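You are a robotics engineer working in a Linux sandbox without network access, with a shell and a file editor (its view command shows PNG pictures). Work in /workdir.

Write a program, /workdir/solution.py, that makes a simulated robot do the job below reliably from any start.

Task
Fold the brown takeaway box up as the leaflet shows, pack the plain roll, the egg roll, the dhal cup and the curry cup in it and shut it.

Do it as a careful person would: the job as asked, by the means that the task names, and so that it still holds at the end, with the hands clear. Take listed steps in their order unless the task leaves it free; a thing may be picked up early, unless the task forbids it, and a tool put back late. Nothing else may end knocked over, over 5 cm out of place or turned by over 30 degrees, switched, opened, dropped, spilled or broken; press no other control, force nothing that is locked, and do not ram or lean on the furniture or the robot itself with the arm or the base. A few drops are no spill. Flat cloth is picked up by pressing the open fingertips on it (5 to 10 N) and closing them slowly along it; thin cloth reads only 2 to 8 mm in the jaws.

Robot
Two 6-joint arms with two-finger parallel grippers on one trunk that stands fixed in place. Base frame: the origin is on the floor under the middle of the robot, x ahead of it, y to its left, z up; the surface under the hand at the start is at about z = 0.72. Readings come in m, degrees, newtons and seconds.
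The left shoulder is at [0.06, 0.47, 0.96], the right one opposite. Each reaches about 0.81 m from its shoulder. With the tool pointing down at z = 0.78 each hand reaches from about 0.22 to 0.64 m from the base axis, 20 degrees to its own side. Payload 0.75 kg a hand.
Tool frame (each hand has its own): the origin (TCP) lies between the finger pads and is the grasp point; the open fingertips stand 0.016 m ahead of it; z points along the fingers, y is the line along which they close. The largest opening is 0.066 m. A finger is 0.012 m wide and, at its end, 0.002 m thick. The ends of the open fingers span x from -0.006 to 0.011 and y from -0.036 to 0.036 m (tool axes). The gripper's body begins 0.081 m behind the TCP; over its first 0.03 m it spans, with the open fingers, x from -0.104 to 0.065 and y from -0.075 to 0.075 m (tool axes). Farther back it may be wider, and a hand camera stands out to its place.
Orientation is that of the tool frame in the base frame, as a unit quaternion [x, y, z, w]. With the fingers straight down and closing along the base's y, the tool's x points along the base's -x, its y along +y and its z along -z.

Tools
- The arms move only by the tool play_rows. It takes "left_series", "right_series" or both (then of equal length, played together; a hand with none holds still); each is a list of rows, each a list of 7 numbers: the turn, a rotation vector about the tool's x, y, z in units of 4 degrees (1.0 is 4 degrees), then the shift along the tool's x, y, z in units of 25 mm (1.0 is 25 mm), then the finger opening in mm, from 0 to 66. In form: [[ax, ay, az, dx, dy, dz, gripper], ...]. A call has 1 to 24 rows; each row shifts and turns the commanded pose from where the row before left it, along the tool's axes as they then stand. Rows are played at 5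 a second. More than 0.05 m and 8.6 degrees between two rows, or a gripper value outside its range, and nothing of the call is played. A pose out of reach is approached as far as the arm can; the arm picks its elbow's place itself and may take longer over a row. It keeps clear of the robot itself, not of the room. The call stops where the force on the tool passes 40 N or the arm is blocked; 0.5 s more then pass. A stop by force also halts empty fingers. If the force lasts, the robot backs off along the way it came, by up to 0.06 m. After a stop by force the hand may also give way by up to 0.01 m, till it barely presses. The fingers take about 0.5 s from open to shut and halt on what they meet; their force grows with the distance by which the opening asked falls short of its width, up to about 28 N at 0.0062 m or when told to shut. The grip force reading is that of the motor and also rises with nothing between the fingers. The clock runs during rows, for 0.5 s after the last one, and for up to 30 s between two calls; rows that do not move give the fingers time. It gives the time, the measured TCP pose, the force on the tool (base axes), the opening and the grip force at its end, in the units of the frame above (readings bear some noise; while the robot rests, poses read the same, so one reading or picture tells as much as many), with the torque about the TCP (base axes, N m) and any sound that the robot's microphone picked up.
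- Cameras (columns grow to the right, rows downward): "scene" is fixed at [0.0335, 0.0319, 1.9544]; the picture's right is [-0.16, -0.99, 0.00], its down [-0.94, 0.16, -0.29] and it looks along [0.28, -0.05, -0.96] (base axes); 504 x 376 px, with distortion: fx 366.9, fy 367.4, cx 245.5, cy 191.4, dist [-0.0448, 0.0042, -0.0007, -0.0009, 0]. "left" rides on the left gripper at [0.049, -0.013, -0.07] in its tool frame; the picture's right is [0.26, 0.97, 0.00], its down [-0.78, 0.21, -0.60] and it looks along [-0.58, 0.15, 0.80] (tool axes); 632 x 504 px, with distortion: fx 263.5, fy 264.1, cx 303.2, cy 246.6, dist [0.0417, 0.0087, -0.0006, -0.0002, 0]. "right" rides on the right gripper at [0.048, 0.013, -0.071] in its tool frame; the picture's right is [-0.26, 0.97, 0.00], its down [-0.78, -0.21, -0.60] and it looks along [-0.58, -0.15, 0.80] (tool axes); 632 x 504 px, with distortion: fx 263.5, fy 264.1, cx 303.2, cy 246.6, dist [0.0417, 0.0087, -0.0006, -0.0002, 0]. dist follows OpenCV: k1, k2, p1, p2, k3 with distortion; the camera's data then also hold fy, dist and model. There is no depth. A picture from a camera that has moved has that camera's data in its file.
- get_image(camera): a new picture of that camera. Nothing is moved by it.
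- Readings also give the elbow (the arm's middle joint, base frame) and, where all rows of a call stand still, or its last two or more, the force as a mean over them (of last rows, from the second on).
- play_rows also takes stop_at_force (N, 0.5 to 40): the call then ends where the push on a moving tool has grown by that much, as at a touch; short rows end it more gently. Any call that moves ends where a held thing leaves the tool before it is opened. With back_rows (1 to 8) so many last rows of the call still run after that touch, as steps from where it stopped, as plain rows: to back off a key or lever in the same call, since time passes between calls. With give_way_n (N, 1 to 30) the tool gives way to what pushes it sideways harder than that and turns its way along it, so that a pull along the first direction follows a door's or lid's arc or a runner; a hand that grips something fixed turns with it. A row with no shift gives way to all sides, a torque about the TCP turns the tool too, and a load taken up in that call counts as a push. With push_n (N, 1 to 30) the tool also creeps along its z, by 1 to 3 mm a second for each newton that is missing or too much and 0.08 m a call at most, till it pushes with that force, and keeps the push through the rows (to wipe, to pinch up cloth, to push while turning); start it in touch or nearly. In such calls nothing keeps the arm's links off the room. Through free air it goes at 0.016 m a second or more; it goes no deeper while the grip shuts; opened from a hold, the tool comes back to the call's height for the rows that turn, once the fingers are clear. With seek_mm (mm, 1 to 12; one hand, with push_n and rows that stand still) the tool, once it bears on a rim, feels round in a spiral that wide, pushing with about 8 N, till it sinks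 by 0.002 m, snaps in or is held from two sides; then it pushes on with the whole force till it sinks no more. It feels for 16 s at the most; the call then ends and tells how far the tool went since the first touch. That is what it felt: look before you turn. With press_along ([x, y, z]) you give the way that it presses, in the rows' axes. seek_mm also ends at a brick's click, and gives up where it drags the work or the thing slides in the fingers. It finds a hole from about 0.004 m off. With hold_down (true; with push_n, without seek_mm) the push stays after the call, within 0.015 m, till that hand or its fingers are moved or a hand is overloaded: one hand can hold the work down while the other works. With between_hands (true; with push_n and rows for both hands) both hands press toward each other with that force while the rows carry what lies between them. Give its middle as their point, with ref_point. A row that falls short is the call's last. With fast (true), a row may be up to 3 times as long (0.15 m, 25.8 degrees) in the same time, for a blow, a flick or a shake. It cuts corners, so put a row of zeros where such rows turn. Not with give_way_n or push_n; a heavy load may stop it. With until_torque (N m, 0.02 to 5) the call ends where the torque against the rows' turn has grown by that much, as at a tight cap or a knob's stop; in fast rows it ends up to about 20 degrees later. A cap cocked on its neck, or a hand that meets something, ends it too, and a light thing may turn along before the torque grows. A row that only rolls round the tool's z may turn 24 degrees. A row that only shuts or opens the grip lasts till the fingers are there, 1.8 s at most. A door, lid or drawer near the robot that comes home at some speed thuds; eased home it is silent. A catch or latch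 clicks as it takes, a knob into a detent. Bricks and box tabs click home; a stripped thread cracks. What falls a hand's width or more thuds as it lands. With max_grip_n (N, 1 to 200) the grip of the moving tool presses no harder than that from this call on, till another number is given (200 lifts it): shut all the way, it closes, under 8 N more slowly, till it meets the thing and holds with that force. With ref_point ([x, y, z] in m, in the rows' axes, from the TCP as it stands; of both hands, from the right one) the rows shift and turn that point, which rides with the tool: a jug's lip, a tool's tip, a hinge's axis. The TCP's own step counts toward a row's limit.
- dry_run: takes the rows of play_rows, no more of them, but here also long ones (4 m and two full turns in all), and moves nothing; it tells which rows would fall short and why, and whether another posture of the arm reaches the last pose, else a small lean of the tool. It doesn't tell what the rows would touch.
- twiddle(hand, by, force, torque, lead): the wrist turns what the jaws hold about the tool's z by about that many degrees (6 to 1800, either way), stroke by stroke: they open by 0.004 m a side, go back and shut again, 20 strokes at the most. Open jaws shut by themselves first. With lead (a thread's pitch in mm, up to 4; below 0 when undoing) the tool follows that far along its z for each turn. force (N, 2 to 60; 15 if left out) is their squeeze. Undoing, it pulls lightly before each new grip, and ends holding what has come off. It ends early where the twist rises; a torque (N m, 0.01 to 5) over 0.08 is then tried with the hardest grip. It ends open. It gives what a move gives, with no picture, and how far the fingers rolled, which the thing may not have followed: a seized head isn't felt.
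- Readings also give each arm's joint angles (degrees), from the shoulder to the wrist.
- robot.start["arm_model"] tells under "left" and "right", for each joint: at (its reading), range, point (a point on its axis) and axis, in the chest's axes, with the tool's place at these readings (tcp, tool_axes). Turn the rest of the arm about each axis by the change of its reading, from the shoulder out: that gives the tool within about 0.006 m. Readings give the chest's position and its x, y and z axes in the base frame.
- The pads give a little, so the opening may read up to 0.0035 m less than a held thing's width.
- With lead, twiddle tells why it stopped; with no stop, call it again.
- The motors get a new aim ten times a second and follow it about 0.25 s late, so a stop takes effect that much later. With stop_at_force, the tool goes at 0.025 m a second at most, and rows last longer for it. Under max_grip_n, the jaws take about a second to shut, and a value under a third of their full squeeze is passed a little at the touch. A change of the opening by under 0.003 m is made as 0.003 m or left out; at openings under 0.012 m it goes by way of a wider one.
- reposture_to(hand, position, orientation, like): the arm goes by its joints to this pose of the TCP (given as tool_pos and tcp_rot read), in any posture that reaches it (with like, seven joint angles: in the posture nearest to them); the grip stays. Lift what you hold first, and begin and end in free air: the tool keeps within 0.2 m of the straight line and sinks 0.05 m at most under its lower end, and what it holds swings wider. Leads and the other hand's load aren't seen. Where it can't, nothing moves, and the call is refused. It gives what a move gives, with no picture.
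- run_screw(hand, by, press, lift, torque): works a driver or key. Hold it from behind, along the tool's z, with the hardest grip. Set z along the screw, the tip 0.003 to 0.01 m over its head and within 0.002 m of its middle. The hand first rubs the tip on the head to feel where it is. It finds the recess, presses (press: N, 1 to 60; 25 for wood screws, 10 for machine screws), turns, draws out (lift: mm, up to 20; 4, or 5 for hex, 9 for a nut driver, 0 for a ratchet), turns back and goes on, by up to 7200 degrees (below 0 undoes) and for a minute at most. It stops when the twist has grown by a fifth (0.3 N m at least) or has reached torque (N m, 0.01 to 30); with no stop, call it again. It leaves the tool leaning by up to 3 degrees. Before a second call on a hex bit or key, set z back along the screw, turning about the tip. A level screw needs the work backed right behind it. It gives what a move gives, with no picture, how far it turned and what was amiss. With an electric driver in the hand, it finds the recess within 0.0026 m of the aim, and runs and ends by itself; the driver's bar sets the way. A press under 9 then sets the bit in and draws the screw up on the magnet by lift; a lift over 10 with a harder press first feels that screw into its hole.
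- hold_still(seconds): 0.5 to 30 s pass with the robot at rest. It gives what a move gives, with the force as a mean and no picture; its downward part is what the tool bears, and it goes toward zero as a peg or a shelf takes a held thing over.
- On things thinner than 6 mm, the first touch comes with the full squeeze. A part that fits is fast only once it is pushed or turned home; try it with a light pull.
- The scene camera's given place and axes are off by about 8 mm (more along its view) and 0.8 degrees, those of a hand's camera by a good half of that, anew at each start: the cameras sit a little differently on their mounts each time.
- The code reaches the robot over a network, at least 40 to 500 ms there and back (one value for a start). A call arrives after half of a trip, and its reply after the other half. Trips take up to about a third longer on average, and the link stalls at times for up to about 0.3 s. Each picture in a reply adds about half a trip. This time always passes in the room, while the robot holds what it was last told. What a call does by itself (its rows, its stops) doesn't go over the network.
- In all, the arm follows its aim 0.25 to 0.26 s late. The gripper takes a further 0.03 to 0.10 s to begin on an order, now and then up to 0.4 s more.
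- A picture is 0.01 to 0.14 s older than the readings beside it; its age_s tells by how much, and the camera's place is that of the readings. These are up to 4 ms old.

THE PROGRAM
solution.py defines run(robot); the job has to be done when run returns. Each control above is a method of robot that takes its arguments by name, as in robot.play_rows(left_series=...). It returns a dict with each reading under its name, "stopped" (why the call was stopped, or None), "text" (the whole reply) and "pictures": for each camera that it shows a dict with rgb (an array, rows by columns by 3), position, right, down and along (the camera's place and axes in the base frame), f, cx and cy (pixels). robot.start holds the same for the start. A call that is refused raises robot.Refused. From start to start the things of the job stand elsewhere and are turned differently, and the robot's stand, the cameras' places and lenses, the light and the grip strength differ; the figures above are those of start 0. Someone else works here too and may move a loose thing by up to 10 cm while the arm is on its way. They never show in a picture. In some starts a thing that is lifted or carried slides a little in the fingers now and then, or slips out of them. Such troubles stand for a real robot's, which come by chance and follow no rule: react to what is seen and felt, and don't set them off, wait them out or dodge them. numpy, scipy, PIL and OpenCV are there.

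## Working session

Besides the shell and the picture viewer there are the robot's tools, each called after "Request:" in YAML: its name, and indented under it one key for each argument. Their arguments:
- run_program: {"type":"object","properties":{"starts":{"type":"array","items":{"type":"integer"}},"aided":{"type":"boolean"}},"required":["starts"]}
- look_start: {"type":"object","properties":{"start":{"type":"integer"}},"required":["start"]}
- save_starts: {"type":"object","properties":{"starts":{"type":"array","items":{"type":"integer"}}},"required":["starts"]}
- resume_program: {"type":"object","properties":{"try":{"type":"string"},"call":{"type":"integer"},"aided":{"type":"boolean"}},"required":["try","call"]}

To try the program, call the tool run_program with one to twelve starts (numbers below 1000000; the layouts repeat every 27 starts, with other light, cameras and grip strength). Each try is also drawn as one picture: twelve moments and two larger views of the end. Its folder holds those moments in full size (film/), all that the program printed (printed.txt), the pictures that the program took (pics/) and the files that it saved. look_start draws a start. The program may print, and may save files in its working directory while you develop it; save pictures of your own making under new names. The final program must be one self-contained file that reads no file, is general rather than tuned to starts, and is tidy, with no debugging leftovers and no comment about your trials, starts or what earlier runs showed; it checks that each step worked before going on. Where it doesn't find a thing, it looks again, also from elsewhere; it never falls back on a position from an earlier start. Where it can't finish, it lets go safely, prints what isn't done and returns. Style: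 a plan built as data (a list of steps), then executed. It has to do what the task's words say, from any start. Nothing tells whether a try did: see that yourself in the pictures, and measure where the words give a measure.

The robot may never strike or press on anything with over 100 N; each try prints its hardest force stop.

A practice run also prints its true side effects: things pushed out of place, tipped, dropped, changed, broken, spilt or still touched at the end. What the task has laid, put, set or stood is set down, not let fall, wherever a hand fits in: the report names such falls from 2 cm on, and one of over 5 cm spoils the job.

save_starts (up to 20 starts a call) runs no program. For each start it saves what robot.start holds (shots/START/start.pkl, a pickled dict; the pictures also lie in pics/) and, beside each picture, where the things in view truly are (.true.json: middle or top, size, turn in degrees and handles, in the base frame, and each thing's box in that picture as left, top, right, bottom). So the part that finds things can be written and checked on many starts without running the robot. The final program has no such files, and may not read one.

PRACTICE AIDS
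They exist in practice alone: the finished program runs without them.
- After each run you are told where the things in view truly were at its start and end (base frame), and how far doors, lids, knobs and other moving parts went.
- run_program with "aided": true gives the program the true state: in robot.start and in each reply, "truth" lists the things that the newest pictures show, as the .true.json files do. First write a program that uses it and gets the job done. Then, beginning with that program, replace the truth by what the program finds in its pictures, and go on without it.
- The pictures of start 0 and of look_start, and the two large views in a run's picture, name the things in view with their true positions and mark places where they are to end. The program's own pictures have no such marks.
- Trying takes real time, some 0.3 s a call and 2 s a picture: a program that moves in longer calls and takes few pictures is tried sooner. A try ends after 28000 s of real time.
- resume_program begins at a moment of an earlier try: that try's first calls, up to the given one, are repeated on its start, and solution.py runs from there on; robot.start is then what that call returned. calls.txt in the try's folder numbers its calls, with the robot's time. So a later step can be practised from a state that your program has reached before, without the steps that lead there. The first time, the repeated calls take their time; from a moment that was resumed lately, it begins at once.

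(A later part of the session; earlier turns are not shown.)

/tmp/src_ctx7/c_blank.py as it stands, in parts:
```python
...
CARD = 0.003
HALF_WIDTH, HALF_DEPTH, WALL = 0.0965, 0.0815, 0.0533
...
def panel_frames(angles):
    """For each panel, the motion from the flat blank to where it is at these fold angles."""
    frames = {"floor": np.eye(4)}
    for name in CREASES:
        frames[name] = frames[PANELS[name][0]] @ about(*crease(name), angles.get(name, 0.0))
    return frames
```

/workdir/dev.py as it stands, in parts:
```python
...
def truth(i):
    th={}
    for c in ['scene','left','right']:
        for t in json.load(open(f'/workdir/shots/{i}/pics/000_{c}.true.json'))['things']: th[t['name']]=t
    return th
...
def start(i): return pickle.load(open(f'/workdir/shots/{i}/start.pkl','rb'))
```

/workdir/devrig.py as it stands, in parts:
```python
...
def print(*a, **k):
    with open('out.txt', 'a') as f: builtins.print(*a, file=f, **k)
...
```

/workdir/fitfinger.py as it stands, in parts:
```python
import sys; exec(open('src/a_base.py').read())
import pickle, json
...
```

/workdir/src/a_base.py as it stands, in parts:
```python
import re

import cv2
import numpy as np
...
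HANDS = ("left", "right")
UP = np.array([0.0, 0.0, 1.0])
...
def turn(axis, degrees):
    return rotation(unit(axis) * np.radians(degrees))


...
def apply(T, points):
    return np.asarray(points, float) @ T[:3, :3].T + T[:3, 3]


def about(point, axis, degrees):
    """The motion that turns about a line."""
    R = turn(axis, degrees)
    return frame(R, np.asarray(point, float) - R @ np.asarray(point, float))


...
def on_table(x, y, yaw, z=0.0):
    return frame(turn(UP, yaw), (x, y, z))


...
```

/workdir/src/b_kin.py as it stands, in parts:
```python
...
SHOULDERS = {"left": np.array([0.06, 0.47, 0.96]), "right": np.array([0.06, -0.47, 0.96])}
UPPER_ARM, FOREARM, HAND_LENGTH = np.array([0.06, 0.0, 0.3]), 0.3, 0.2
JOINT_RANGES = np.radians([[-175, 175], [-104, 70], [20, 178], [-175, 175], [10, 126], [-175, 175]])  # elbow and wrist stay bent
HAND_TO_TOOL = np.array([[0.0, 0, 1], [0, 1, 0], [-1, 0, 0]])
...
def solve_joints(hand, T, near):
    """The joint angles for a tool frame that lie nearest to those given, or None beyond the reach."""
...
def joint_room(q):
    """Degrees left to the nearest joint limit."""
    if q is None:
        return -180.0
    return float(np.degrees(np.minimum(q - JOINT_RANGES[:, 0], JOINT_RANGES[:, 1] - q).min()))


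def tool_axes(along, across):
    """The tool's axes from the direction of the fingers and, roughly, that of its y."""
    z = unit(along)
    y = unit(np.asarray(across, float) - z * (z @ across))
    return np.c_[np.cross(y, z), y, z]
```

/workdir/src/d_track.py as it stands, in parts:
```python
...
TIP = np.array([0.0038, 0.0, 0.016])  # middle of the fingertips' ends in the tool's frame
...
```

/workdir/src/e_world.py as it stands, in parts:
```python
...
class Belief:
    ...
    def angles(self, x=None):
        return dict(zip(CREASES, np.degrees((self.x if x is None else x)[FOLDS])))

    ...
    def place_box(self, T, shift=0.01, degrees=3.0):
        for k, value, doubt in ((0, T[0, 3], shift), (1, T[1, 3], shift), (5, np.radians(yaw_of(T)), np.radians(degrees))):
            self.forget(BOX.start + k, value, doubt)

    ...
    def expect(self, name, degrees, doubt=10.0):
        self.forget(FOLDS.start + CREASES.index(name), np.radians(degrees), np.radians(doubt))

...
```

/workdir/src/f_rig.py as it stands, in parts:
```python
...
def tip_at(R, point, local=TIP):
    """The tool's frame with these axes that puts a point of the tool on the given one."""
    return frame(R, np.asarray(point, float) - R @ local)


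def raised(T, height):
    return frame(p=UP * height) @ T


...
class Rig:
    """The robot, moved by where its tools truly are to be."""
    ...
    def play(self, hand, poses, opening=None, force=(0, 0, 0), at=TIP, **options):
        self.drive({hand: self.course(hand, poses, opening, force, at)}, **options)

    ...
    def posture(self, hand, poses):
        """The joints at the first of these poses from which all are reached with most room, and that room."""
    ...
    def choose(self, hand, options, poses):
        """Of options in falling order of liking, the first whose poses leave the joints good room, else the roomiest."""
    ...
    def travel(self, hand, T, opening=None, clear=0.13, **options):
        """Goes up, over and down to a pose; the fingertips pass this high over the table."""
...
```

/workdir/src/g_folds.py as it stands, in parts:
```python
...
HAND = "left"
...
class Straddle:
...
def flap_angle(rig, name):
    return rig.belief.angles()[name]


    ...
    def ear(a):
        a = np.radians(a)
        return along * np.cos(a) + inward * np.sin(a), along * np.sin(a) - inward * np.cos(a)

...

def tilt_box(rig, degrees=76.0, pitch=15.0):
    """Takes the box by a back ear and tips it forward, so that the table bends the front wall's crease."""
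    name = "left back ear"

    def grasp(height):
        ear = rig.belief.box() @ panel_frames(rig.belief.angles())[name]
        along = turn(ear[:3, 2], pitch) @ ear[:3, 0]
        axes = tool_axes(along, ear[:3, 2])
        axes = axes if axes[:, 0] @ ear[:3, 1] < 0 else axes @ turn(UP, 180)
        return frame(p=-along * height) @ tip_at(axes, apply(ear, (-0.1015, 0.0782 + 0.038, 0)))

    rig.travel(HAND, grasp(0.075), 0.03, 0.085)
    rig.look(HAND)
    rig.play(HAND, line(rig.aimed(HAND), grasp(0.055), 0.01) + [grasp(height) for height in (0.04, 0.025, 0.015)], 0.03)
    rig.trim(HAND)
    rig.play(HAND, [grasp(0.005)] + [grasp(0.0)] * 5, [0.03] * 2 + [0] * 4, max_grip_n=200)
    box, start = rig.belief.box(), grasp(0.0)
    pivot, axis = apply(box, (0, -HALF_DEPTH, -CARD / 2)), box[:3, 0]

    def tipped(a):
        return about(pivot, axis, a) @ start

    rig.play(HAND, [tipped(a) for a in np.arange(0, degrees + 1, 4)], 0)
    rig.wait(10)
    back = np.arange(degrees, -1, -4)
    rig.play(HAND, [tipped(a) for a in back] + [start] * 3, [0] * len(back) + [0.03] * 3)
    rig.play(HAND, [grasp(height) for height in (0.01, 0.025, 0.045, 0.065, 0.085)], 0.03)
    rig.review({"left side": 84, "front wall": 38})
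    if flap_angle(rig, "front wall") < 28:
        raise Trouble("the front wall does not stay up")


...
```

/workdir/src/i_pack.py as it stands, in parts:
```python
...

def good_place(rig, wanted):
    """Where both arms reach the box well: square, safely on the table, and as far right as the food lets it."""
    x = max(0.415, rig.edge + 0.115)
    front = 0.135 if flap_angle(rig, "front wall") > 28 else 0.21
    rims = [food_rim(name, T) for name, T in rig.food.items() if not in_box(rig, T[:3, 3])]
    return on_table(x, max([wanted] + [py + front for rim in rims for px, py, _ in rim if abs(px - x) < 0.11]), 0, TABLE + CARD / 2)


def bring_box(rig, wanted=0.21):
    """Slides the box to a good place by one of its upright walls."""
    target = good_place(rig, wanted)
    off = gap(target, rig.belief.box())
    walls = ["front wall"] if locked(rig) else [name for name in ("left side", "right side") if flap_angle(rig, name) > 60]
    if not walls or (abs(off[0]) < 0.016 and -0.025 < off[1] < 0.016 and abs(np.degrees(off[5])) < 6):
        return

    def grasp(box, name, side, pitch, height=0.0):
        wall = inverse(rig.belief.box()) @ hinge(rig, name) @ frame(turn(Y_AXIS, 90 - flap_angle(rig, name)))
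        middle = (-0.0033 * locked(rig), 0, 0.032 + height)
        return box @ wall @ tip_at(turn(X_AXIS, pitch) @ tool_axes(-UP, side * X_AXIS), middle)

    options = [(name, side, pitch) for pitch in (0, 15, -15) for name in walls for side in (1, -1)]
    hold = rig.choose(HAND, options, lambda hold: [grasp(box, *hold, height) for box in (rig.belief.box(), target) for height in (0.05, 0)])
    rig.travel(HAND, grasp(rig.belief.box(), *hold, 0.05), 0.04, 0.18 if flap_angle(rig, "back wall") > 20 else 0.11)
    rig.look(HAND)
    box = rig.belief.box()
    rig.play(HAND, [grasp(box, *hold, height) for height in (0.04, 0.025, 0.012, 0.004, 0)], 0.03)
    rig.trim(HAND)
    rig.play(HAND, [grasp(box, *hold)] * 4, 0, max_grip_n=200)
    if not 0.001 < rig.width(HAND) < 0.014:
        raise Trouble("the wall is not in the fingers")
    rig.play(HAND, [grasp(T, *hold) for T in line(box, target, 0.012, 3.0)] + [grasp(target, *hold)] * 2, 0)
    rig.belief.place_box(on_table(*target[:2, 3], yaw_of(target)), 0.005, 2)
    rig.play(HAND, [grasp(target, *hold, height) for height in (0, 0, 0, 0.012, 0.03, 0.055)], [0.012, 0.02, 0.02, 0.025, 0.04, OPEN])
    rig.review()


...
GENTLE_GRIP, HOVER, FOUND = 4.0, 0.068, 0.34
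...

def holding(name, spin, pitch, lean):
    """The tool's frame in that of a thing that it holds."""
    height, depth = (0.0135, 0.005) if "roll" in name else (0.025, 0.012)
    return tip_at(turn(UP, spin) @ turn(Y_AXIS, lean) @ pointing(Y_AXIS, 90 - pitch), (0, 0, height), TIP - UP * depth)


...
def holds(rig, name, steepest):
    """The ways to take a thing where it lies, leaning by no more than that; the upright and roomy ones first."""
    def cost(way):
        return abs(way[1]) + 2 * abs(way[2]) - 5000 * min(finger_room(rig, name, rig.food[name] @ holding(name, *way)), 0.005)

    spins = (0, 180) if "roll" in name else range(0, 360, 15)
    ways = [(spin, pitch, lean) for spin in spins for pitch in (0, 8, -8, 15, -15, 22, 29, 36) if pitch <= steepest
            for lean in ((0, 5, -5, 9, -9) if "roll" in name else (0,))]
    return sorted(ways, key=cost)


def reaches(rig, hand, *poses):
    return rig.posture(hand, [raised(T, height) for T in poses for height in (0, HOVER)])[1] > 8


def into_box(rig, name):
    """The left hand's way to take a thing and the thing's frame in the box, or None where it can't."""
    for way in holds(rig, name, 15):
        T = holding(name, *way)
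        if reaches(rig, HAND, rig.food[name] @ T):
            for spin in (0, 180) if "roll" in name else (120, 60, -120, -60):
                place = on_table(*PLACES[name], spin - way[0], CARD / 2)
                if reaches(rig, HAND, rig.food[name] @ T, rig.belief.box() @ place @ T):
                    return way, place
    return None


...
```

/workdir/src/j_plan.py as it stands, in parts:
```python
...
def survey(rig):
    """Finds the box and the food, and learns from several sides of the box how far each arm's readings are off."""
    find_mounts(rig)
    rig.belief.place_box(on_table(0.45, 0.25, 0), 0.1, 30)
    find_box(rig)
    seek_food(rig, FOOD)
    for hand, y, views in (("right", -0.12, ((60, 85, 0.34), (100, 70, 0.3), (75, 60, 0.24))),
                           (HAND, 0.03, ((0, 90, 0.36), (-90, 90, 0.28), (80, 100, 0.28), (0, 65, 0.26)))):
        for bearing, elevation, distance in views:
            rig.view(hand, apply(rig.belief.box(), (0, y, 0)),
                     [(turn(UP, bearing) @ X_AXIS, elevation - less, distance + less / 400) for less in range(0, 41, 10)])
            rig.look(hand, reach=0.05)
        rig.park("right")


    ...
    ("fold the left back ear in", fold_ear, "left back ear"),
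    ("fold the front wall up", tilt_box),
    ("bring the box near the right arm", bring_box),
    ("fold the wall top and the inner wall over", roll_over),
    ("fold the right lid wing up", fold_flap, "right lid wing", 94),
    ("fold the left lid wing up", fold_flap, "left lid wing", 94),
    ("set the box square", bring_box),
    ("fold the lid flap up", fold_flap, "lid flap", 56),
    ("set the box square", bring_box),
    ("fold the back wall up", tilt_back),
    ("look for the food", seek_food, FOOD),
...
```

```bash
        def stepper(rig, *a):
            SPY.flush(); SPY.step = k; count[k] = count.get(k, 0) + 1
            if k > globals().get('LAST', 99) or count[k] > globals().get('TRIES', 99): raise Enough
            print(f'== {k} {title} (after #{len(SPY.log)}, {_time.time() - t0:.0f}s)')
            try: return action(rig, *a)
            except Trouble:
                SPY.flush()
                if count[k] >= globals().get('TRIES', 99): print('!!', traceback.format_exc().split('\n')[-2]); raise Enough
                raise
        return stepper
    PLAN = [(t, wrap(k, t, f), *a) for k, (t, f, *a) in enumerate(PLAN) if k >= globals().get('FIRST', 0)]
    try: test(Rig(SPY)) if 'test' in globals() else _run(SPY)
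    except Enough: pass
    except Exception: print(traceback.format_exc())
    SPY.flush(); print(f'== end (after #{len(SPY.log)}, {_time.time() - t0:.0f}s)', ' '.join(f'{short(k)}={SPY.ang(k):.0f}' for k in CREASES))
    for k, e in enumerate(SPY.log[:-1]):
        if e['kind'] == 'pic' and SPY.log[k + 1]['kind'] == 'pic' and 0: e.pop('state', None)
    pickle.dump(SPY.log, open('log.pkl', 'wb'))
E
cat > mk.py <<'E'
"""mk.py [dev] [NAME=VALUE ...] [run:call] [extra.py] -> solution.py"""
import glob,sys,pickle
def source():
    return ''.join(open(f).read() for f in sorted(glob.glob('/workdir/src/[a-y]_*.py')))
if __name__=='__main__':
    s=source()
    if sys.argv[1:]:
        s+=open('/workdir/devrig.py').read()
        for a in sys.argv[1:]:
            if '=' in a: s+=a+'\n'
            elif ':' in a:
                r,n=a.split(':'); d=sorted(glob.glob(f'/workdir/runs/{r}*'))[0]; log=pickle.load(open(d+'/log.pkl','rb')); n=int(n)
                s+='RESUME=%r\nRESUME_AT=%d\nFIRST=%d\n'%(log[n-1]['state'],n,(log[n] if n<len(log) else log[n-1])['step']); print(d,s[-9:])
            elif a.endswith('.py'): s+=open(a).read()
    open('/workdir/solution.py','w').write(s)
E
cat > fake.py <<'E'
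"""fake.py [layouts] : runs the plan on an ideal kinematic stand-in, to catch code and reach errors."""
import sys,os,pickle,time,traceback,numpy as np
import dev,mk
def trial(i,tweak=None):
    g={}; exec(compile(mk.source(),'solution.py','exec'),g); st=dev.start(i); tr=dev.truth(i); notes=[]; low={}
    class R:
        class Refused(Exception): pass
        def __init__(s):
            s.start=st; s.r={k:v for k,v in st.items() if k!='pictures'}; s.q={h:g['joints_of'](s.r,h) for h in g['HANDS']}; s.cmd={h:g['links'](h,s.q[h])[0] for h in s.q}
            s.r.update(stopped=None,text='click'); s.n=0; s.item=None
        def play_rows(s,**kw):
            s.n+=1
            for h in g['HANDS']:
                for row in kw.get(h+'_series',[]):
                    row=np.array(row); assert np.linalg.norm(row[:3])*4<8.6 and np.linalg.norm(row[3:6])*25<50
                    s.cmd[h]=s.cmd[h]@g['nudge'](np.r_[row[3:6]*.025,np.radians(row[:3]*4)])
                    q=g['solve_joints'](h,s.cmd[h],s.q[h]); assert q is not None,'reach'; s.q[h]=q; s.r[h+'_width']=max(row[6]/1000,s.item or 0.003)
                    key=(cur[0],h[0]); low[key]=min(low.get(key,99),g['joint_room'](q))
                    pts=g['apply'](s.cmd[h],[(x,y,-.081) for x in(-.104,.065) for y in(-.075,.075)]+[(.0,y*(row[6]/2000+.02),-.03) for y in(-1,1)])
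                    if ((pts[:,0]<0.185)&(pts[:,2]<0.845)).any(): notes.append(cur[0]+' STAND')
                    if (pts[:,0]>0.64+(pts[:,2]-.72)*.3).any() and s.cmd[h][1,3]>0.05: notes.append(cur[0]+' FAR%.2f'%0)
                s.r[h+'_joint angles']=list(np.insert(np.degrees(s.q[h]*([-1,1,1,-1,1,-1] if h=='left' else 1)),2,0))
            s.r['left_force']=[0,0,17]
            return dict(s.r)
        def hold_still(s,**kw): s.n+=1; return dict(s.r)
    robot=R(); Rig=g['Rig']
    def look(s,c,moved=None,picture=None,reach=0):
        robot.n+=1
        for k,v in (moved or {}).items(): s.belief.expect(k,v+(4 if 'ear' in k else 2 if v>45 else 0),1)
    Rig.look=look; Rig.picture=lambda s,c:None; Rig.trim=lambda s,h:None; g['Belief'].feel=lambda *a:None
    def find_mounts(rig):
        for h in g['HANDS']: rig.belief.mounts[h]=g['inverse'](g['links'](h,rig.joints(h))[0])@g['Picture'](st['pictures'][h]).pose; rig.park(h)
    def find_box(rig):
        b=tr['brown takeaway box']; rig.belief.place_box(g['on_table'](*b['centre'][:2],b['yaw'])); p=g['Picture'](st['pictures']['scene']); rig.edge=g['near_edge'](p,p.pose)
        rig.food={n:g['on_table'](*tr[n]['centre'][:2],tr[n]['yaw'],.72) for n in g['FOOD']}
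    pick,put,reach=g['pick_up'],g['put_down'],g['into_reach']
    def pick_up(rig,h,n,way): robot.item=g['width_of'](n); notes.append(f"{n[0]}:{h[0]}{way[1]},{way[2]}c{1000*g['finger_room'](rig,n,rig.food[n]@g['holding'](n,*way)):.0f}"); pick(rig,h,n,way)
    def put_down(*a): put(*a); robot.item=None
    g.update(find_mounts=find_mounts,find_box=find_box,see_food=lambda *a:True,pick_up=pick_up,put_down=put_down)
    cur=['']; rig=Rig(robot); t0=time.time()
    for k,(title,f,*a) in enumerate(g['PLAN']):
        cur[0]=str(k); b=rig.belief.box()
        try: f(rig,*a)
        except Exception as e:
            notes.append(f'FAIL {k} {title}: {e} '+' '.join(f'{x.name}:{x.lineno}' for x in traceback.extract_tb(e.__traceback__)[1:])); break
        if np.abs(b-rig.belief.box()).max()>1e-3 and k: notes.append('%d->%.2f,%.2f'%(k,*rig.belief.box()[:2,3]))
    print(i,robot.n,'%.0fs'%(time.time()-t0),*dict.fromkeys(notes),'| tight',*[f'{k}{h}:{v:.0f}' for (k,h),v in low.items() if v<7],flush=True)
if __name__=='__main__':
    for i in map(int,sys.argv[1:] or range(27)): trial(i)
E
python3 fake.py 17 0 13
```

```text
17 200 1s FAIL 10 fold the front wall up: the left hand does not reach there tilt_box:1181 play:798 course:753 | tight 1l:6
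0 362 2s 2->0.41,0.29 11->0.41,0.21 FAIL 20 pack the plain roll: no hand reaches the plain roll pack:1655 into_reach:1574 | tight
13 362 2s 2->0.45,0.28 11->0.45,0.21 FAIL 20 pack the plain roll: no hand reaches the plain roll pack:1655 into_reach:1574 | tight 3l:4 10l:5 12r:6
```

```bash
cd /workdir && cat > /tmp/ed.py <<'E'
def sub(path, *pairs):
    path='/workdir/'+path; s=open(path).read()
    for a,b in zip(pairs[::2],pairs[1::2]):
        assert s.count(a)>=1,(path,a)
        s=s.replace(a,b)
    open(path,'w').write(s)
E
cp /tmp/ed.py ed.py; python3 - <<'E'
from ed import sub
sub('src/i_pack.py','def good_place(rig, wanted):','def good_place(rig, wanted, front):',
'''    front = 0.135 if flap_angle(rig, "front wall") > 28 else 0.21
''','',
'''safely on the table, and as far right as the food lets it."""''','''safely on the table, at the wanted y or, if that is more, `front` from the food."""''',
'def bring_box(rig, wanted=0.21):','def bring_box(rig, wanted=0.24, front=0.21):','good_place(rig, wanted)\n','good_place(rig, wanted, front)\n',
'(0, 5, -5, 9, -9)','(0, 5, -5, 10, -10, 14, -14)',
'(0, 0, height), TIP - UP * depth)','(0, 0, height + 0.0002 * abs(lean)), TIP - UP * depth)')
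sub('src/j_plan.py','''("bring the box near the right arm", bring_box),''','''("bring the box near the right arm", bring_box, 0.2, 0.135),''',
'''    ("fold the front wall up", tilt_box),''','''    ("set the box square", bring_box),
    ("fold the front wall up", tilt_box),''',
'''    ("fold the right lid wing up"''','''    ("set the box square", bring_box, 0.21),
    ("fold the right lid wing up"''',
'''    ("set the box square", bring_box),
    ("fold the lid flap up", fold_flap, "lid flap", 56),
    ("set the box square", bring_box),
''','''    ("fold the lid flap up", fold_flap, "lid flap", 56),
    ("set the box square", bring_box, 0.21),
''')
sub('src/g_folds.py','def tilt_box(rig, degrees=76.0, pitch=15.0):','def tilt_box(rig, degrees=76.0):',
'''    def grasp(height):
        ear''','''    def grasp(height, lean=None):
        ear''','turn(ear[:3, 2], pitch) @ ear','turn(ear[:3, 2], lean or pitch) @ ear',
'''    rig.travel(HAND, grasp(0.075), 0.03, 0.085)
''','''    def tipped(a, lean=None):
        box = rig.belief.box()
        return about(apply(box, (0, -HALF_DEPTH, -CARD / 2)), box[:3, 0], a) @ grasp(0.0, lean)

    pitch = rig.choose(HAND, (15, 20), lambda lean: [grasp(0.075, lean)] + [tipped(a, lean) for a in np.linspace(0, degrees, 8)])
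    rig.travel(HAND, grasp(0.075), 0.03, 0.085)
''','''    box, start = rig.belief.box(), grasp(0.0)
    pivot, axis = apply(box, (0, -HALF_DEPTH, -CARD / 2)), box[:3, 0]

    def tipped(a):
        return about(pivot, axis, a) @ start

''','','+ [start] * 3, [0] * len(back) + [0.03] * 3)\n    rig.play(HAND, [grasp(height)','+ [grasp(0.0)] * 3, [0] * len(back) + [0.03] * 3)\n    rig.play(HAND, [grasp(height)')
E
python3 fake.py
```

```text
0 370 2s 2->0.41,0.29 12->0.41,0.21 14->0.41,0.29 FAIL 21 pack the plain roll: no hand reaches the plain roll pack:1653 into_reach:1572 | tight
1 488 3s 2->0.41,0.24 12->0.41,0.20 p:r8,0c50 p:l0,0c20 e:r-8,0c50 e:l0,0c10 d:l0,0c25 c:r0,0c50 c:l0,0c50 25->0.41,0.16 | tight 11l:3 22r:1
2 478 3s 2->0.41,0.24 12->0.41,0.20 14->0.41,0.24 p:l29,-14c44 p:l0,0c50 e:r15,0c50 e:l0,0c5 d:l-15,0c21 c:l0,0c50 24 STAND 25->0.41,0.16 | tight 11l:3
3 472 3s 2->0.41,0.29 12->0.41,0.22 14->0.41,0.29 p:l15,-5c21 e:r29,0c50 e:l0,0c20 d:l0,0c25 c:l0,0c50 25->0.41,0.16 | tight
4 361 2s 2->0.41,0.24 12->0.41,0.20 FAIL 21 pack the plain roll: no hand reaches the plain roll pack:1653 into_reach:1572 | tight 11l:3
5 5 0s FAIL 0 look over the table: the right hand does not reach there survey:1705 view:879 choose:844 | tight
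6 360 2s 2->0.42,0.24 12->0.42,0.20 FAIL 21 pack the plain roll: no hand reaches the plain roll pack:1653 into_reach:1572 | tight 11l:3
7 490 3s 2->0.41,0.24 12->0.41,0.20 p:r29,0c8 p:l0,-5c32 e:r0,0c50 e:l0,0c11 d:r0,0c25 d:l-8,0c36 c:l-15,0c50 25->0.41,0.16 | tight 11l:3
8 474 3s 2->0.41,0.24 12->0.41,0.20 p:r22,0c19 p:l0,0c35 e:r8,0c50 e:l8,0c50 d:l-15,0c26 23 STAND c:l0,0c50 25->0.41,0.16 | tight 11l:3 22r:4
9 481 3s 2->0.41,0.27 12->0.41,0.20 14->0.41,0.27 p:r22,0c50 p:l0,0c20 e:r0,0c50 e:l0,0c20 d:l0,0c50 c:l-8,0c50 25->0.41,0.16 | tight 11l:4 21r:7
10 487 3s 2->0.41,0.24 12->0.41,0.20 p:r-15,-14c50 p:l8,0c36 e:r15,0c16 e:l-8,0c43 d:l0,0c50 c:r0,0c50 c:l0,0c50 25->0.41,0.16 | tight 1l:7 11l:3 21r:3 22r:6
11 368 2s 2->0.41,0.25 12->0.41,0.20 14->0.41,0.25 FAIL 21 pack the plain roll: no hand reaches the plain roll pack:1653 into_reach:1572 | tight 0r:4 11l:5
12 486 3s 2->0.41,0.24 12->0.41,0.20 p:l-15,14c28 e:r22,5c50 e:l-8,0c50 d:r0,0c49 d:l0,0c50 c:r0,0c50 c:l8,0c50 25->0.41,0.16 | tight 1l:6 11l:3
13 370 2s 2->0.45,0.28 12->0.45,0.20 14->0.45,0.28 FAIL 21 pack the plain roll: no hand reaches the plain roll pack:1653 into_reach:1572 | tight 3l:4 11l:6 13r:7
14 417 3s 2->0.41,0.25 12->0.41,0.20 14->0.41,0.25 p:l15,-14c28 e:r0,0c50 e:l0,0c37 d:l8,0c50 FAIL 24 pack the curry cup: no hand reaches the curry cup pack:1653 into_reach:1572 | tight 11l:4
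15 477 3s 2->0.41,0.25 12->0.41,0.20 14->0.41,0.25 p:l36,-5c40 p:l8,0c27 e:r0,0c20 e:l0,0c8 d:l0,0c30 c:l15,0c50 25->0.41,0.16 | tight 11l:4 22r:6
16 486 3s 2->0.41,0.24 12->0.41,0.20 p:r-15,-10c26 p:l0,0c36 e:r22,0c50 e:l0,0c24 d:l8,0c33 c:r0,0c50 c:l0,0c50 25->0.41,0.16 | tight 11l:3
17 502 3s 2->0.42,0.24 12->0.42,0.20 p:r15,0c26 p:l0,-5c50 e:r8,0c50 e:l8,0c41 d:r0,0c50 d:l0,0c50 c:r0,0c50 c:l0,0c50 25->0.42,0.16 | tight 1l:6 11l:3 21r:4
18 469 3s 2->0.41,0.27 12->0.41,0.20 14->0.41,0.27 p:l-15,10c34 e:r22,0c50 e:l0,-5c26 d:l15,0c50 c:l0,0c50 25->0.41,0.16 | tight 11l:5
19 381 2s 2->0.41,0.32 12->0.41,0.24 14->0.41,0.32 p:l0,0c50 FAIL 22 pack the egg roll: no hand reaches the egg roll pack:1653 into_reach:1572 | tight 11l:6 13r:3
20 480 3s 2->0.41,0.24 12->0.41,0.20 14->0.41,0.24 p:l15,-10c31 e:r22,0c50 e:l0,-5c50 d:r0,0c50 d:l0,0c10 c:l0,0c50 25->0.41,0.16 | tight 11l:3 23r:2
21 384 2s 12->0.41,0.21 14->0.41,0.28 p:l36,0c19 p:l-8,0c50 FAIL 22 pack the egg roll: no hand reaches the egg roll pack:1653 into_reach:1572 | tight 11l:7
22 488 3s 2->0.41,0.24 12->0.41,0.20 p:r29,0c10 p:l0,-5c32 e:r-8,0c50 e:l0,0c15 d:l15,0c50 c:r0,0c50 c:l8,0c50 25->0.41,0.16 | tight 1l:6 11l:3
23 369 2s 2->0.41,0.24 12->0.41,0.20 14->0.41,0.24 FAIL 21 pack the plain roll: no hand reaches the plain roll pack:1653 into_reach:1572 | tight 11l:3
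24 463 2s 2->0.41,0.28 12->0.41,0.20 14->0.41,0.28 p:l-15,5c32 e:l29,0c50 e:l8,0c29 d:l0,0c14 c:l0,0c50 25->0.41,0.16 | tight 11l:6
25 484 3s 2->0.42,0.24 12->0.42,0.20 p:r36,5c47 p:l0,0c15 e:r0,0c50 e:l0,0c6 d:l15,0c50 c:r0,0c50 c:l0,0c50 25->0.42,0.16 | tight 11l:3
26 484 3s 2->0.41,0.24 12->0.41,0.20 p:r36,0c21 p:l0,0c35 e:r15,0c50 e:l0,0c46 d:l-8,0c29 c:r0,0c50 c:l8,0c50 25->0.41,0.16 | tight 11l:3
```

```bash
cd /workdir && cat > /tmp/rr.py <<'E'
import sys; sys.path.insert(0,'/workdir')
from dev import *
class R: start=start(0)
rig=Rig(R)
for i,n in ((0,'plain roll'),(4,'plain roll'),(6,'plain roll'),(11,'plain roll'),(13,'plain roll'),(14,'curry cup'),(19,'egg roll'),(21,'egg roll'),(23,'plain roll')):
    t=truth(i)[n]; T=on_table(*t['centre'][:2],t['yaw'],.72); out=[]
    for h in HANDS:
        best=min(((np.linalg.norm((lambda A:A[:3,3]-0.2*A[:3,2])(raised(T@holding(n,s,p,l),HOVER))-SHOULDERS[h]),s,p,l) for s in ((0,180) if 'roll' in n else range(0,360,15)) for p in (-15,0,36) for l in (-14,0,14)))
        H=T@holding(n,*best[1:]); q,room=rig.posture(h,[H,raised(H,HOVER)]); out+=[h,np.round(best,3),None if q is None else np.degrees(q).round(0),round(room)]
    print(i,t['centre'][:2],t['yaw'],*out)
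rig.belief.place_box(on_table(.415,.24,0))
for k,v in {'left side':84,'left back ear':84}.items(): rig.belief.expect(k,v)
box=rig.belief.box(); ear=box@panel_frames(rig.belief.angles())['left back ear']
for pitch in (5,15,20):
    along=turn(ear[:3,2],pitch)@ear[:3,0]; axes=tool_axes(along,ear[:3,2]); axes=axes if axes[:,0]@ear[:3,1]<0 else axes@turn(UP,180)
    g=tip_at(axes,apply(ear,(-0.1015,0.0782+0.038,0))); q=np.array([0,0,np.pi/2,0,np.pi/2,0])
    for a in (0,20,40,60,76):
        q=solve_joints('left',about(apply(box,(0,-HALF_DEPTH,-CARD/2)),box[:3,0],a)@g,q); print(pitch,a,np.degrees(q).round(0))
E
python3 /tmp/rr.py
```

```text
0 [0.619, 0.075] 6.0 left [  0.577 180.     36.     14.   ] [-29.  67.  45. -35.  40.  81.] 3 right [  0.677   0.     36.    -14.   ] None -1
4 [0.584, -0.023] -11.0 left [  0.625 180.     36.     14.   ] None -1 right [  0.57   0.    36.   -14.  ] [ 36.  65.  50.  28.  33. -67.] 5
6 [0.585, -0.045] -97.0 left [  0.615   0.     36.    -14.   ] None -1 right [ 0.564  0.    36.    14.   ] [ 45.  64.  53. -36.  36.  81.] 6
11 [0.555, -0.011] -93.0 left [  0.574   0.     36.    -14.   ] [-49.  66.  47.  30.  35. -71.] 4 right [ 0.564  0.    36.    14.   ] [ 49.  64.  53. -36.  35.  81.] 6
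13 [0.568, 0.015] -95.0 left [  0.562   0.     36.    -14.   ] [-46.  63.  54.  29.  30. -66.] 7 right [ 0.595  0.    36.    14.   ] None -1
14 [0.627, -0.082] -84.0 left [  0.668 330.     36.    -14.   ] None -1 right [  0.564  45.     36.    -14.   ] [ 35.  63.  53.  -3.  26. -18.] 7
19 [0.598, 0.059] -90.0 left [  0.557   0.     36.    -14.   ] [-42.  62.  56.  30.  29. -68.] 8 right [ 0.641  0.    36.    14.   ] None -1
21 [0.574, -0.026] -89.0 left [  0.602   0.     36.    -14.   ] None -1 right [ 0.561  0.    36.    14.   ] [ 45.  63.  54. -32.  31.  72.] 7
23 [0.577, 0.01] 86.0 left [  0.572 180.     36.    -14.   ] [-46.  66.  48.  27.  33. -65.] 4 right [  0.595 180.     36.     14.   ] None -1
5 0 [-30.  22. 132.  21.  17. -55.]
5 20 [-42.  21. 121.  31.  49. -69.]
5 40 [-52.  28. 103.  34.  78. -70.]
5 60 [-59.  43.  81.  39. 105. -66.]
5 76 [-62.  58.  59.  48. 125. -56.]
15 0 [ -35.   22.  138.   76.   13. -115.]
15 20 [-47.  19. 127.  45.  44. -85.]
15 40 [-56.  27. 110.  42.  73. -78.]
15 60 [-62.  40.  89.  45.  99. -69.]
15 76 [-65.  54.  69.  53. 117. -58.]
20 0 [ -37.   23.  141.  101.   17. -141.]
20 20 [-49.  19. 129.  54.  43. -94.]
20 40 [-58.  26. 113.  47.  72. -82.]
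20 60 [-64.  39.  93.  49.  97. -71.]
20 76 [-67.  52.  74.  55. 114. -59.]
```

```bash
cd /workdir && python3 -c "
from dev import *
m=start(0)['arm_model']
for h in ('left','right'):
    j=m[h]; print([x['range'] for x in (j['joints'] if isinstance(j,dict) else j)])
"
```

```text
Traceback (most recent call last):
  File "<string>", line 5, in <module>
    j=m[h]; print([x['range'] for x in (j['joints'] if isinstance(j,dict) else j)])
                                        ~^^^^^^^^^^
KeyError: 'joints'
```

```bash
cd /workdir && python3 -c "
from dev import *
m=start(0)['arm_model']
for h in ('left','right'): print({k:v for k,v in m[h].items() if k in('range','at')} or str(m[h])[:900])
"
```

```text
{'at': [18.46, -4.09, 0.0, 105.15, -0.02, 80.02, 18.32], 'range': [[-175.0, 175.0], [-104.0, 70.0], [0.0, 0.0], [2.0, 178.0], [-175.0, 175.0], [-105.0, 126.0], [-175.0, 175.0]]}
{'at': [-23.09, 3.8, 0.0, 103.12, -0.13, 74.68, -22.89], 'range': [[-175.0, 175.0], [-104.0, 70.0], [0.0, 0.0], [2.0, 178.0], [-175.0, 175.0], [-105.0, 126.0], [-175.0, 175.0]]}
```

```bash
cd /workdir && python3 - <<'E'
from ed import sub
sub('src/b_kin.py','[10, 126]','[4, 126]','''    return float(np.degrees(np.minimum(q - JOINT_RANGES[:, 0], JOINT_RANGES[:, 1] - q).min()))''',
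'''    return float(np.degrees(np.minimum((q - JOINT_RANGES[:, 0]) * (1, 1, 1, 1, 0.625, 1), JOINT_RANGES[:, 1] - q).min()))''',
'"""Degrees left to the nearest joint limit."""','"""Degrees left to the nearest joint limit; those to a straight wrist count less."""')
sub('src/i_pack.py','(0, HOVER)])[1] > 8','(0, HOVER)])[1] > 3.5',
'def holding(name, spin, pitch, lean):','def holding(name, spin, pitch, lean, along):',
'(0, 0, height + 0.0002 * abs(lean))','(0, along, height + 0.0002 * abs(lean))',
'abs(way[1]) + 2 * abs(way[2]) -','np.abs(way) @ (0, 1, 2, 3000) -',
'''    spins = (0, 180) if "roll" in name else range(0, 360, 15)
    ways = [(spin, pitch, lean) for spin in spins for pitch in (0, 8, -8, 15, -15, 22, 29, 36) if pitch <= steepest
            for lean in ((0, 5, -5, 10, -10, 14, -14) if "roll" in name else (0,))]
    return sorted(ways, key=cost)
''','''    pitches = [pitch for pitch in (0, 8, -8, 15, -15, 22, 29, 36) if pitch <= steepest]
    if "cup" in name:
        return sorted(product(range(0, 360, 15), pitches, [0], [0]), key=cost)
    return sorted(product((0, 180), pitches, (0, 5, -5, 10, -10, 14, -14), (0, 0.015, -0.015) if steepest > 15 else [0]), key=cost)
''','''        T = holding(name, *way)
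        if reaches(rig, HAND, rig.food[name] @ T):''','''        T = holding(name, *way)
        if abs(way[2]) < 6 and reaches(rig, HAND, rig.food[name] @ T):''')
sub('src/a_base.py','import re\n','import re\nfrom itertools import product\n')
sub('src/j_plan.py','for less in range(0, 41, 10)])','for less in range(0, 51, 10)])','((60, 85, 0.34), (100, 70, 0.3), (75, 60, 0.24))','((60, 85, 0.34), (90, 70, 0.3), (70, 60, 0.26))')
E
python3 fake.py
```

```text
0 482 3s 2->0.41,0.29 12->0.41,0.21 14->0.41,0.29 p:l29,14c50 21 FAR0.00 p:l0,0c50 e:r8,0c22 e:l0,0c17 d:l0,0c50 c:l0,0c50 25->0.41,0.16 | tight 21l:3 22l:4 22r:6
1 471 3s 2->0.41,0.24 12->0.41,0.20 p:r0,0c50 p:l0,0c20 e:r8,0c50 e:l0,0c50 d:l0,0c25 c:l-15,0c50 25->0.41,0.16 | tight 11l:3 21r:5 21l:6 22r:5 24l:4
2 477 3s 2->0.41,0.24 12->0.41,0.20 14->0.41,0.24 p:l22,-10c40 p:l0,0c50 e:r8,0c50 e:l0,0c5 d:l-8,0c23 c:l0,0c50 24 STAND 25->0.41,0.16 | tight 11l:3 21l:4 22r:5 23l:5
3 471 3s 2->0.41,0.29 12->0.41,0.22 14->0.41,0.29 p:l15,0c16 e:r22,0c50 e:l0,0c20 d:l0,0c25 c:l0,0c50 25->0.41,0.16 | tight 21l:4 22l:7 22r:6
4 485 3s 2->0.41,0.24 12->0.41,0.20 p:r36,-14c50 p:l0,0c45 e:r0,0c50 e:l0,0c9 d:l-8,0c44 c:r0,0c50 c:l0,0c50 25->0.41,0.16 | tight 11l:3 21r:4 21l:6 23l:5
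5 479 3s 2->0.42,0.31 12->0.42,0.24 14->0.42,0.31 p:l0,0c20 e:l36,0c50 e:l0,0c29 d:l0,0c50 c:r-15,0c50 c:l0,0c50 25->0.42,0.16 | tight 1l:4 13r:5 22l:4 23l:4 24r:4
6 495 3s 2->0.42,0.24 12->0.42,0.20 p:r36,10c30 p:l0,0c15 e:r0,0c35 e:l0,0c28 d:r0,0c50 d:l0,0c43 c:r0,0c50 c:l0,0c50 25->0.42,0.16 | tight 11l:3 21r:3 21l:7 22l:4 22r:4 24l:7 24r:4
7 474 3s 2->0.41,0.24 12->0.41,0.20 p:r22,0c8 p:l0,0c35 e:r0,0c50 e:l0,0c11 d:l-15,0c22 c:l-8,0c50 25->0.41,0.16 | tight 11l:3 21r:4 21l:5 23l:3 24l:4
8 473 3s 2->0.41,0.24 12->0.41,0.20 p:r15,0c19 p:l0,0c46 e:r0,0c50 e:l0,0c50 d:l-8,0c29 23 STAND c:l0,0c50 25->0.41,0.16 | tight 11l:3 21r:4 22l:6 22r:3 23l:5
9 478 3s 2->0.41,0.27 12->0.41,0.20 14->0.41,0.27 p:r22,0c50 p:l0,0c20 e:r0,0c50 e:l0,0c36 d:l0,0c50 c:l8,0c50 24 STAND 25->0.41,0.16 | tight 11l:6 21r:6 22l:5 22r:7 24l:4
10 487 3s 2->0.41,0.24 12->0.41,0.20 p:r15,10c50 p:l0,0c36 e:r8,0c18 e:l0,0c20 d:l0,0c50 c:r0,0c50 c:l0,0c50 25->0.41,0.16 | tight 1l:7 11l:3 21r:4 21l:5 22r:5
11 470 3s 2->0.41,0.25 12->0.41,0.20 14->0.41,0.25 p:r36,10c47 p:l0,0c22 e:l0,0c30 d:l8,0c37 c:l-15,0c50 25->0.41,0.16 | tight 11l:5 21r:4 22l:6 23l:4 24l:5
12 501 3s 2->0.41,0.24 12->0.41,0.20 p:r0,0c20 p:l0,0c50 e:r22,0c50 e:l0,0c50 d:r0,0c49 d:l0,0c50 c:r0,0c50 c:l0,0c50 25->0.41,0.16 | tight 1l:6 11l:3 21l:6 22l:5 22r:4 23l:6 24l:5
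13 491 3s 2->0.45,0.28 12->0.45,0.20 14->0.45,0.28 p:l36,-10c50 p:l0,0c50 e:r36,0c50 e:l0,0c9 d:l0,0c50 c:r0,0c50 c:l0,0c50 25->0.45,0.16 | tight 3l:4 21l:3 22l:6 22r:4 26r:5
14 494 3s 2->0.41,0.25 12->0.41,0.20 14->0.41,0.25 p:l29,0c11 p:l0,0c50 e:r0,0c50 e:l0,0c37 d:l0,0c50 23 STAND c:r36,0c50 c:l0,0c50 25->0.41,0.16 | tight 11l:4 21l:5 23l:3 24l:6 24r:4
15 480 3s 2->0.41,0.25 12->0.41,0.20 14->0.41,0.25 p:l36,0c40 p:l0,0c31 e:r0,0c20 e:l0,0c7 d:l0,0c30 c:l-8,0c50 25->0.41,0.16 | tight 11l:4 21l:4 22r:6 24l:3
16 485 3s 2->0.41,0.24 12->0.41,0.20 p:r0,14c17 p:l0,0c35 e:r15,0c50 e:l0,0c24 d:l8,0c33 c:r0,0c50 c:l0,0c50 25->0.41,0.16 | tight 11l:3 21r:4 22r:2
17 488 3s 2->0.42,0.24 12->0.42,0.20 p:r8,0c30 p:l0,0c50 e:r0,0c50 e:l0,0c41 d:l15,0c27 c:r0,0c50 c:l0,0c50 25->0.42,0.16 | tight 1l:6 11l:3 21r:3 21l:6 22l:4 22r:5 23l:4 24l:7
18 470 3s 2->0.41,0.27 12->0.41,0.20 14->0.41,0.27 p:l15,-5c31 e:r-15,0c50 e:l0,0c27 d:l-8,0c50 c:l0,0c50 25->0.41,0.16 | tight 11l:6 21l:4 22l:4 22r:4 23l:4
19 466 3s 2->0.41,0.32 12->0.41,0.24 14->0.41,0.32 p:l0,0c50 e:l29,-10c50 e:l0,0c50 d:l0,0c50 c:l0,0c50 25->0.41,0.16 | tight 13r:5 22l:3 24l:7 25l:7
20 479 3s 2->0.41,0.24 12->0.41,0.20 14->0.41,0.24 p:l15,-5c27 e:r15,0c50 e:l0,0c50 d:r0,0c50 d:l0,0c25 c:l0,0c50 25->0.41,0.16 | tight 11l:3 21l:5 22l:5 22r:4 23l:6 23r:4
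21 471 3s 12->0.41,0.21 14->0.41,0.28 p:l29,0c17 p:l0,0c50 e:r36,10c50 e:l0,0c50 d:l0,0c50 23 STAND c:l8,0c50 25->0.41,0.16 | tight 21l:7 22l:6 22r:3 24l:6
22 487 3s 2->0.41,0.24 12->0.41,0.20 p:r22,0c13 p:l0,0c35 e:r8,0c50 e:l0,0c15 d:l8,0c50 c:r0,0c50 c:l0,0c50 25->0.41,0.16 | tight 1l:6 11l:3 21r:5 21l:4 22r:6 23l:4 24l:6
23 493 3s 2->0.41,0.24 12->0.41,0.20 14->0.41,0.24 p:l36,-14c36 p:l0,0c13 e:r29,0c50 e:l0,0c50 d:l8,0c50 c:r0,0c50 c:l0,0c50 25->0.41,0.16 | tight 11l:3 21l:4 22r:5 23l:5 24r:7
24 463 3s 2->0.41,0.28 12->0.41,0.20 14->0.41,0.28 p:l-15,0c29 e:l22,0c50 e:l0,0c32 d:l0,0c14 c:l0,0c50 25->0.41,0.16 | tight 11l:6 21l:5 22l:5
25 484 4s 2->0.42,0.24 12->0.42,0.20 p:r36,0c49 p:l0,0c15 e:r0,0c50 e:l0,0c16 d:l8,0c31 c:r0,0c50 c:l0,0c50 25->0.42,0.16 | tight 11l:3 21r:5 22l:5 22r:5 23l:3
26 482 4s 2->0.41,0.24 12->0.41,0.20 p:r22,0c21 p:l0,0c35 e:r8,0c50 e:l0,0c46 d:l8,0c27 23 STAND c:r0,0c50 c:l0,0c50 25->0.41,0.16 | tight 11l:3 21r:4 22r:4 23l:4 24l:4
```

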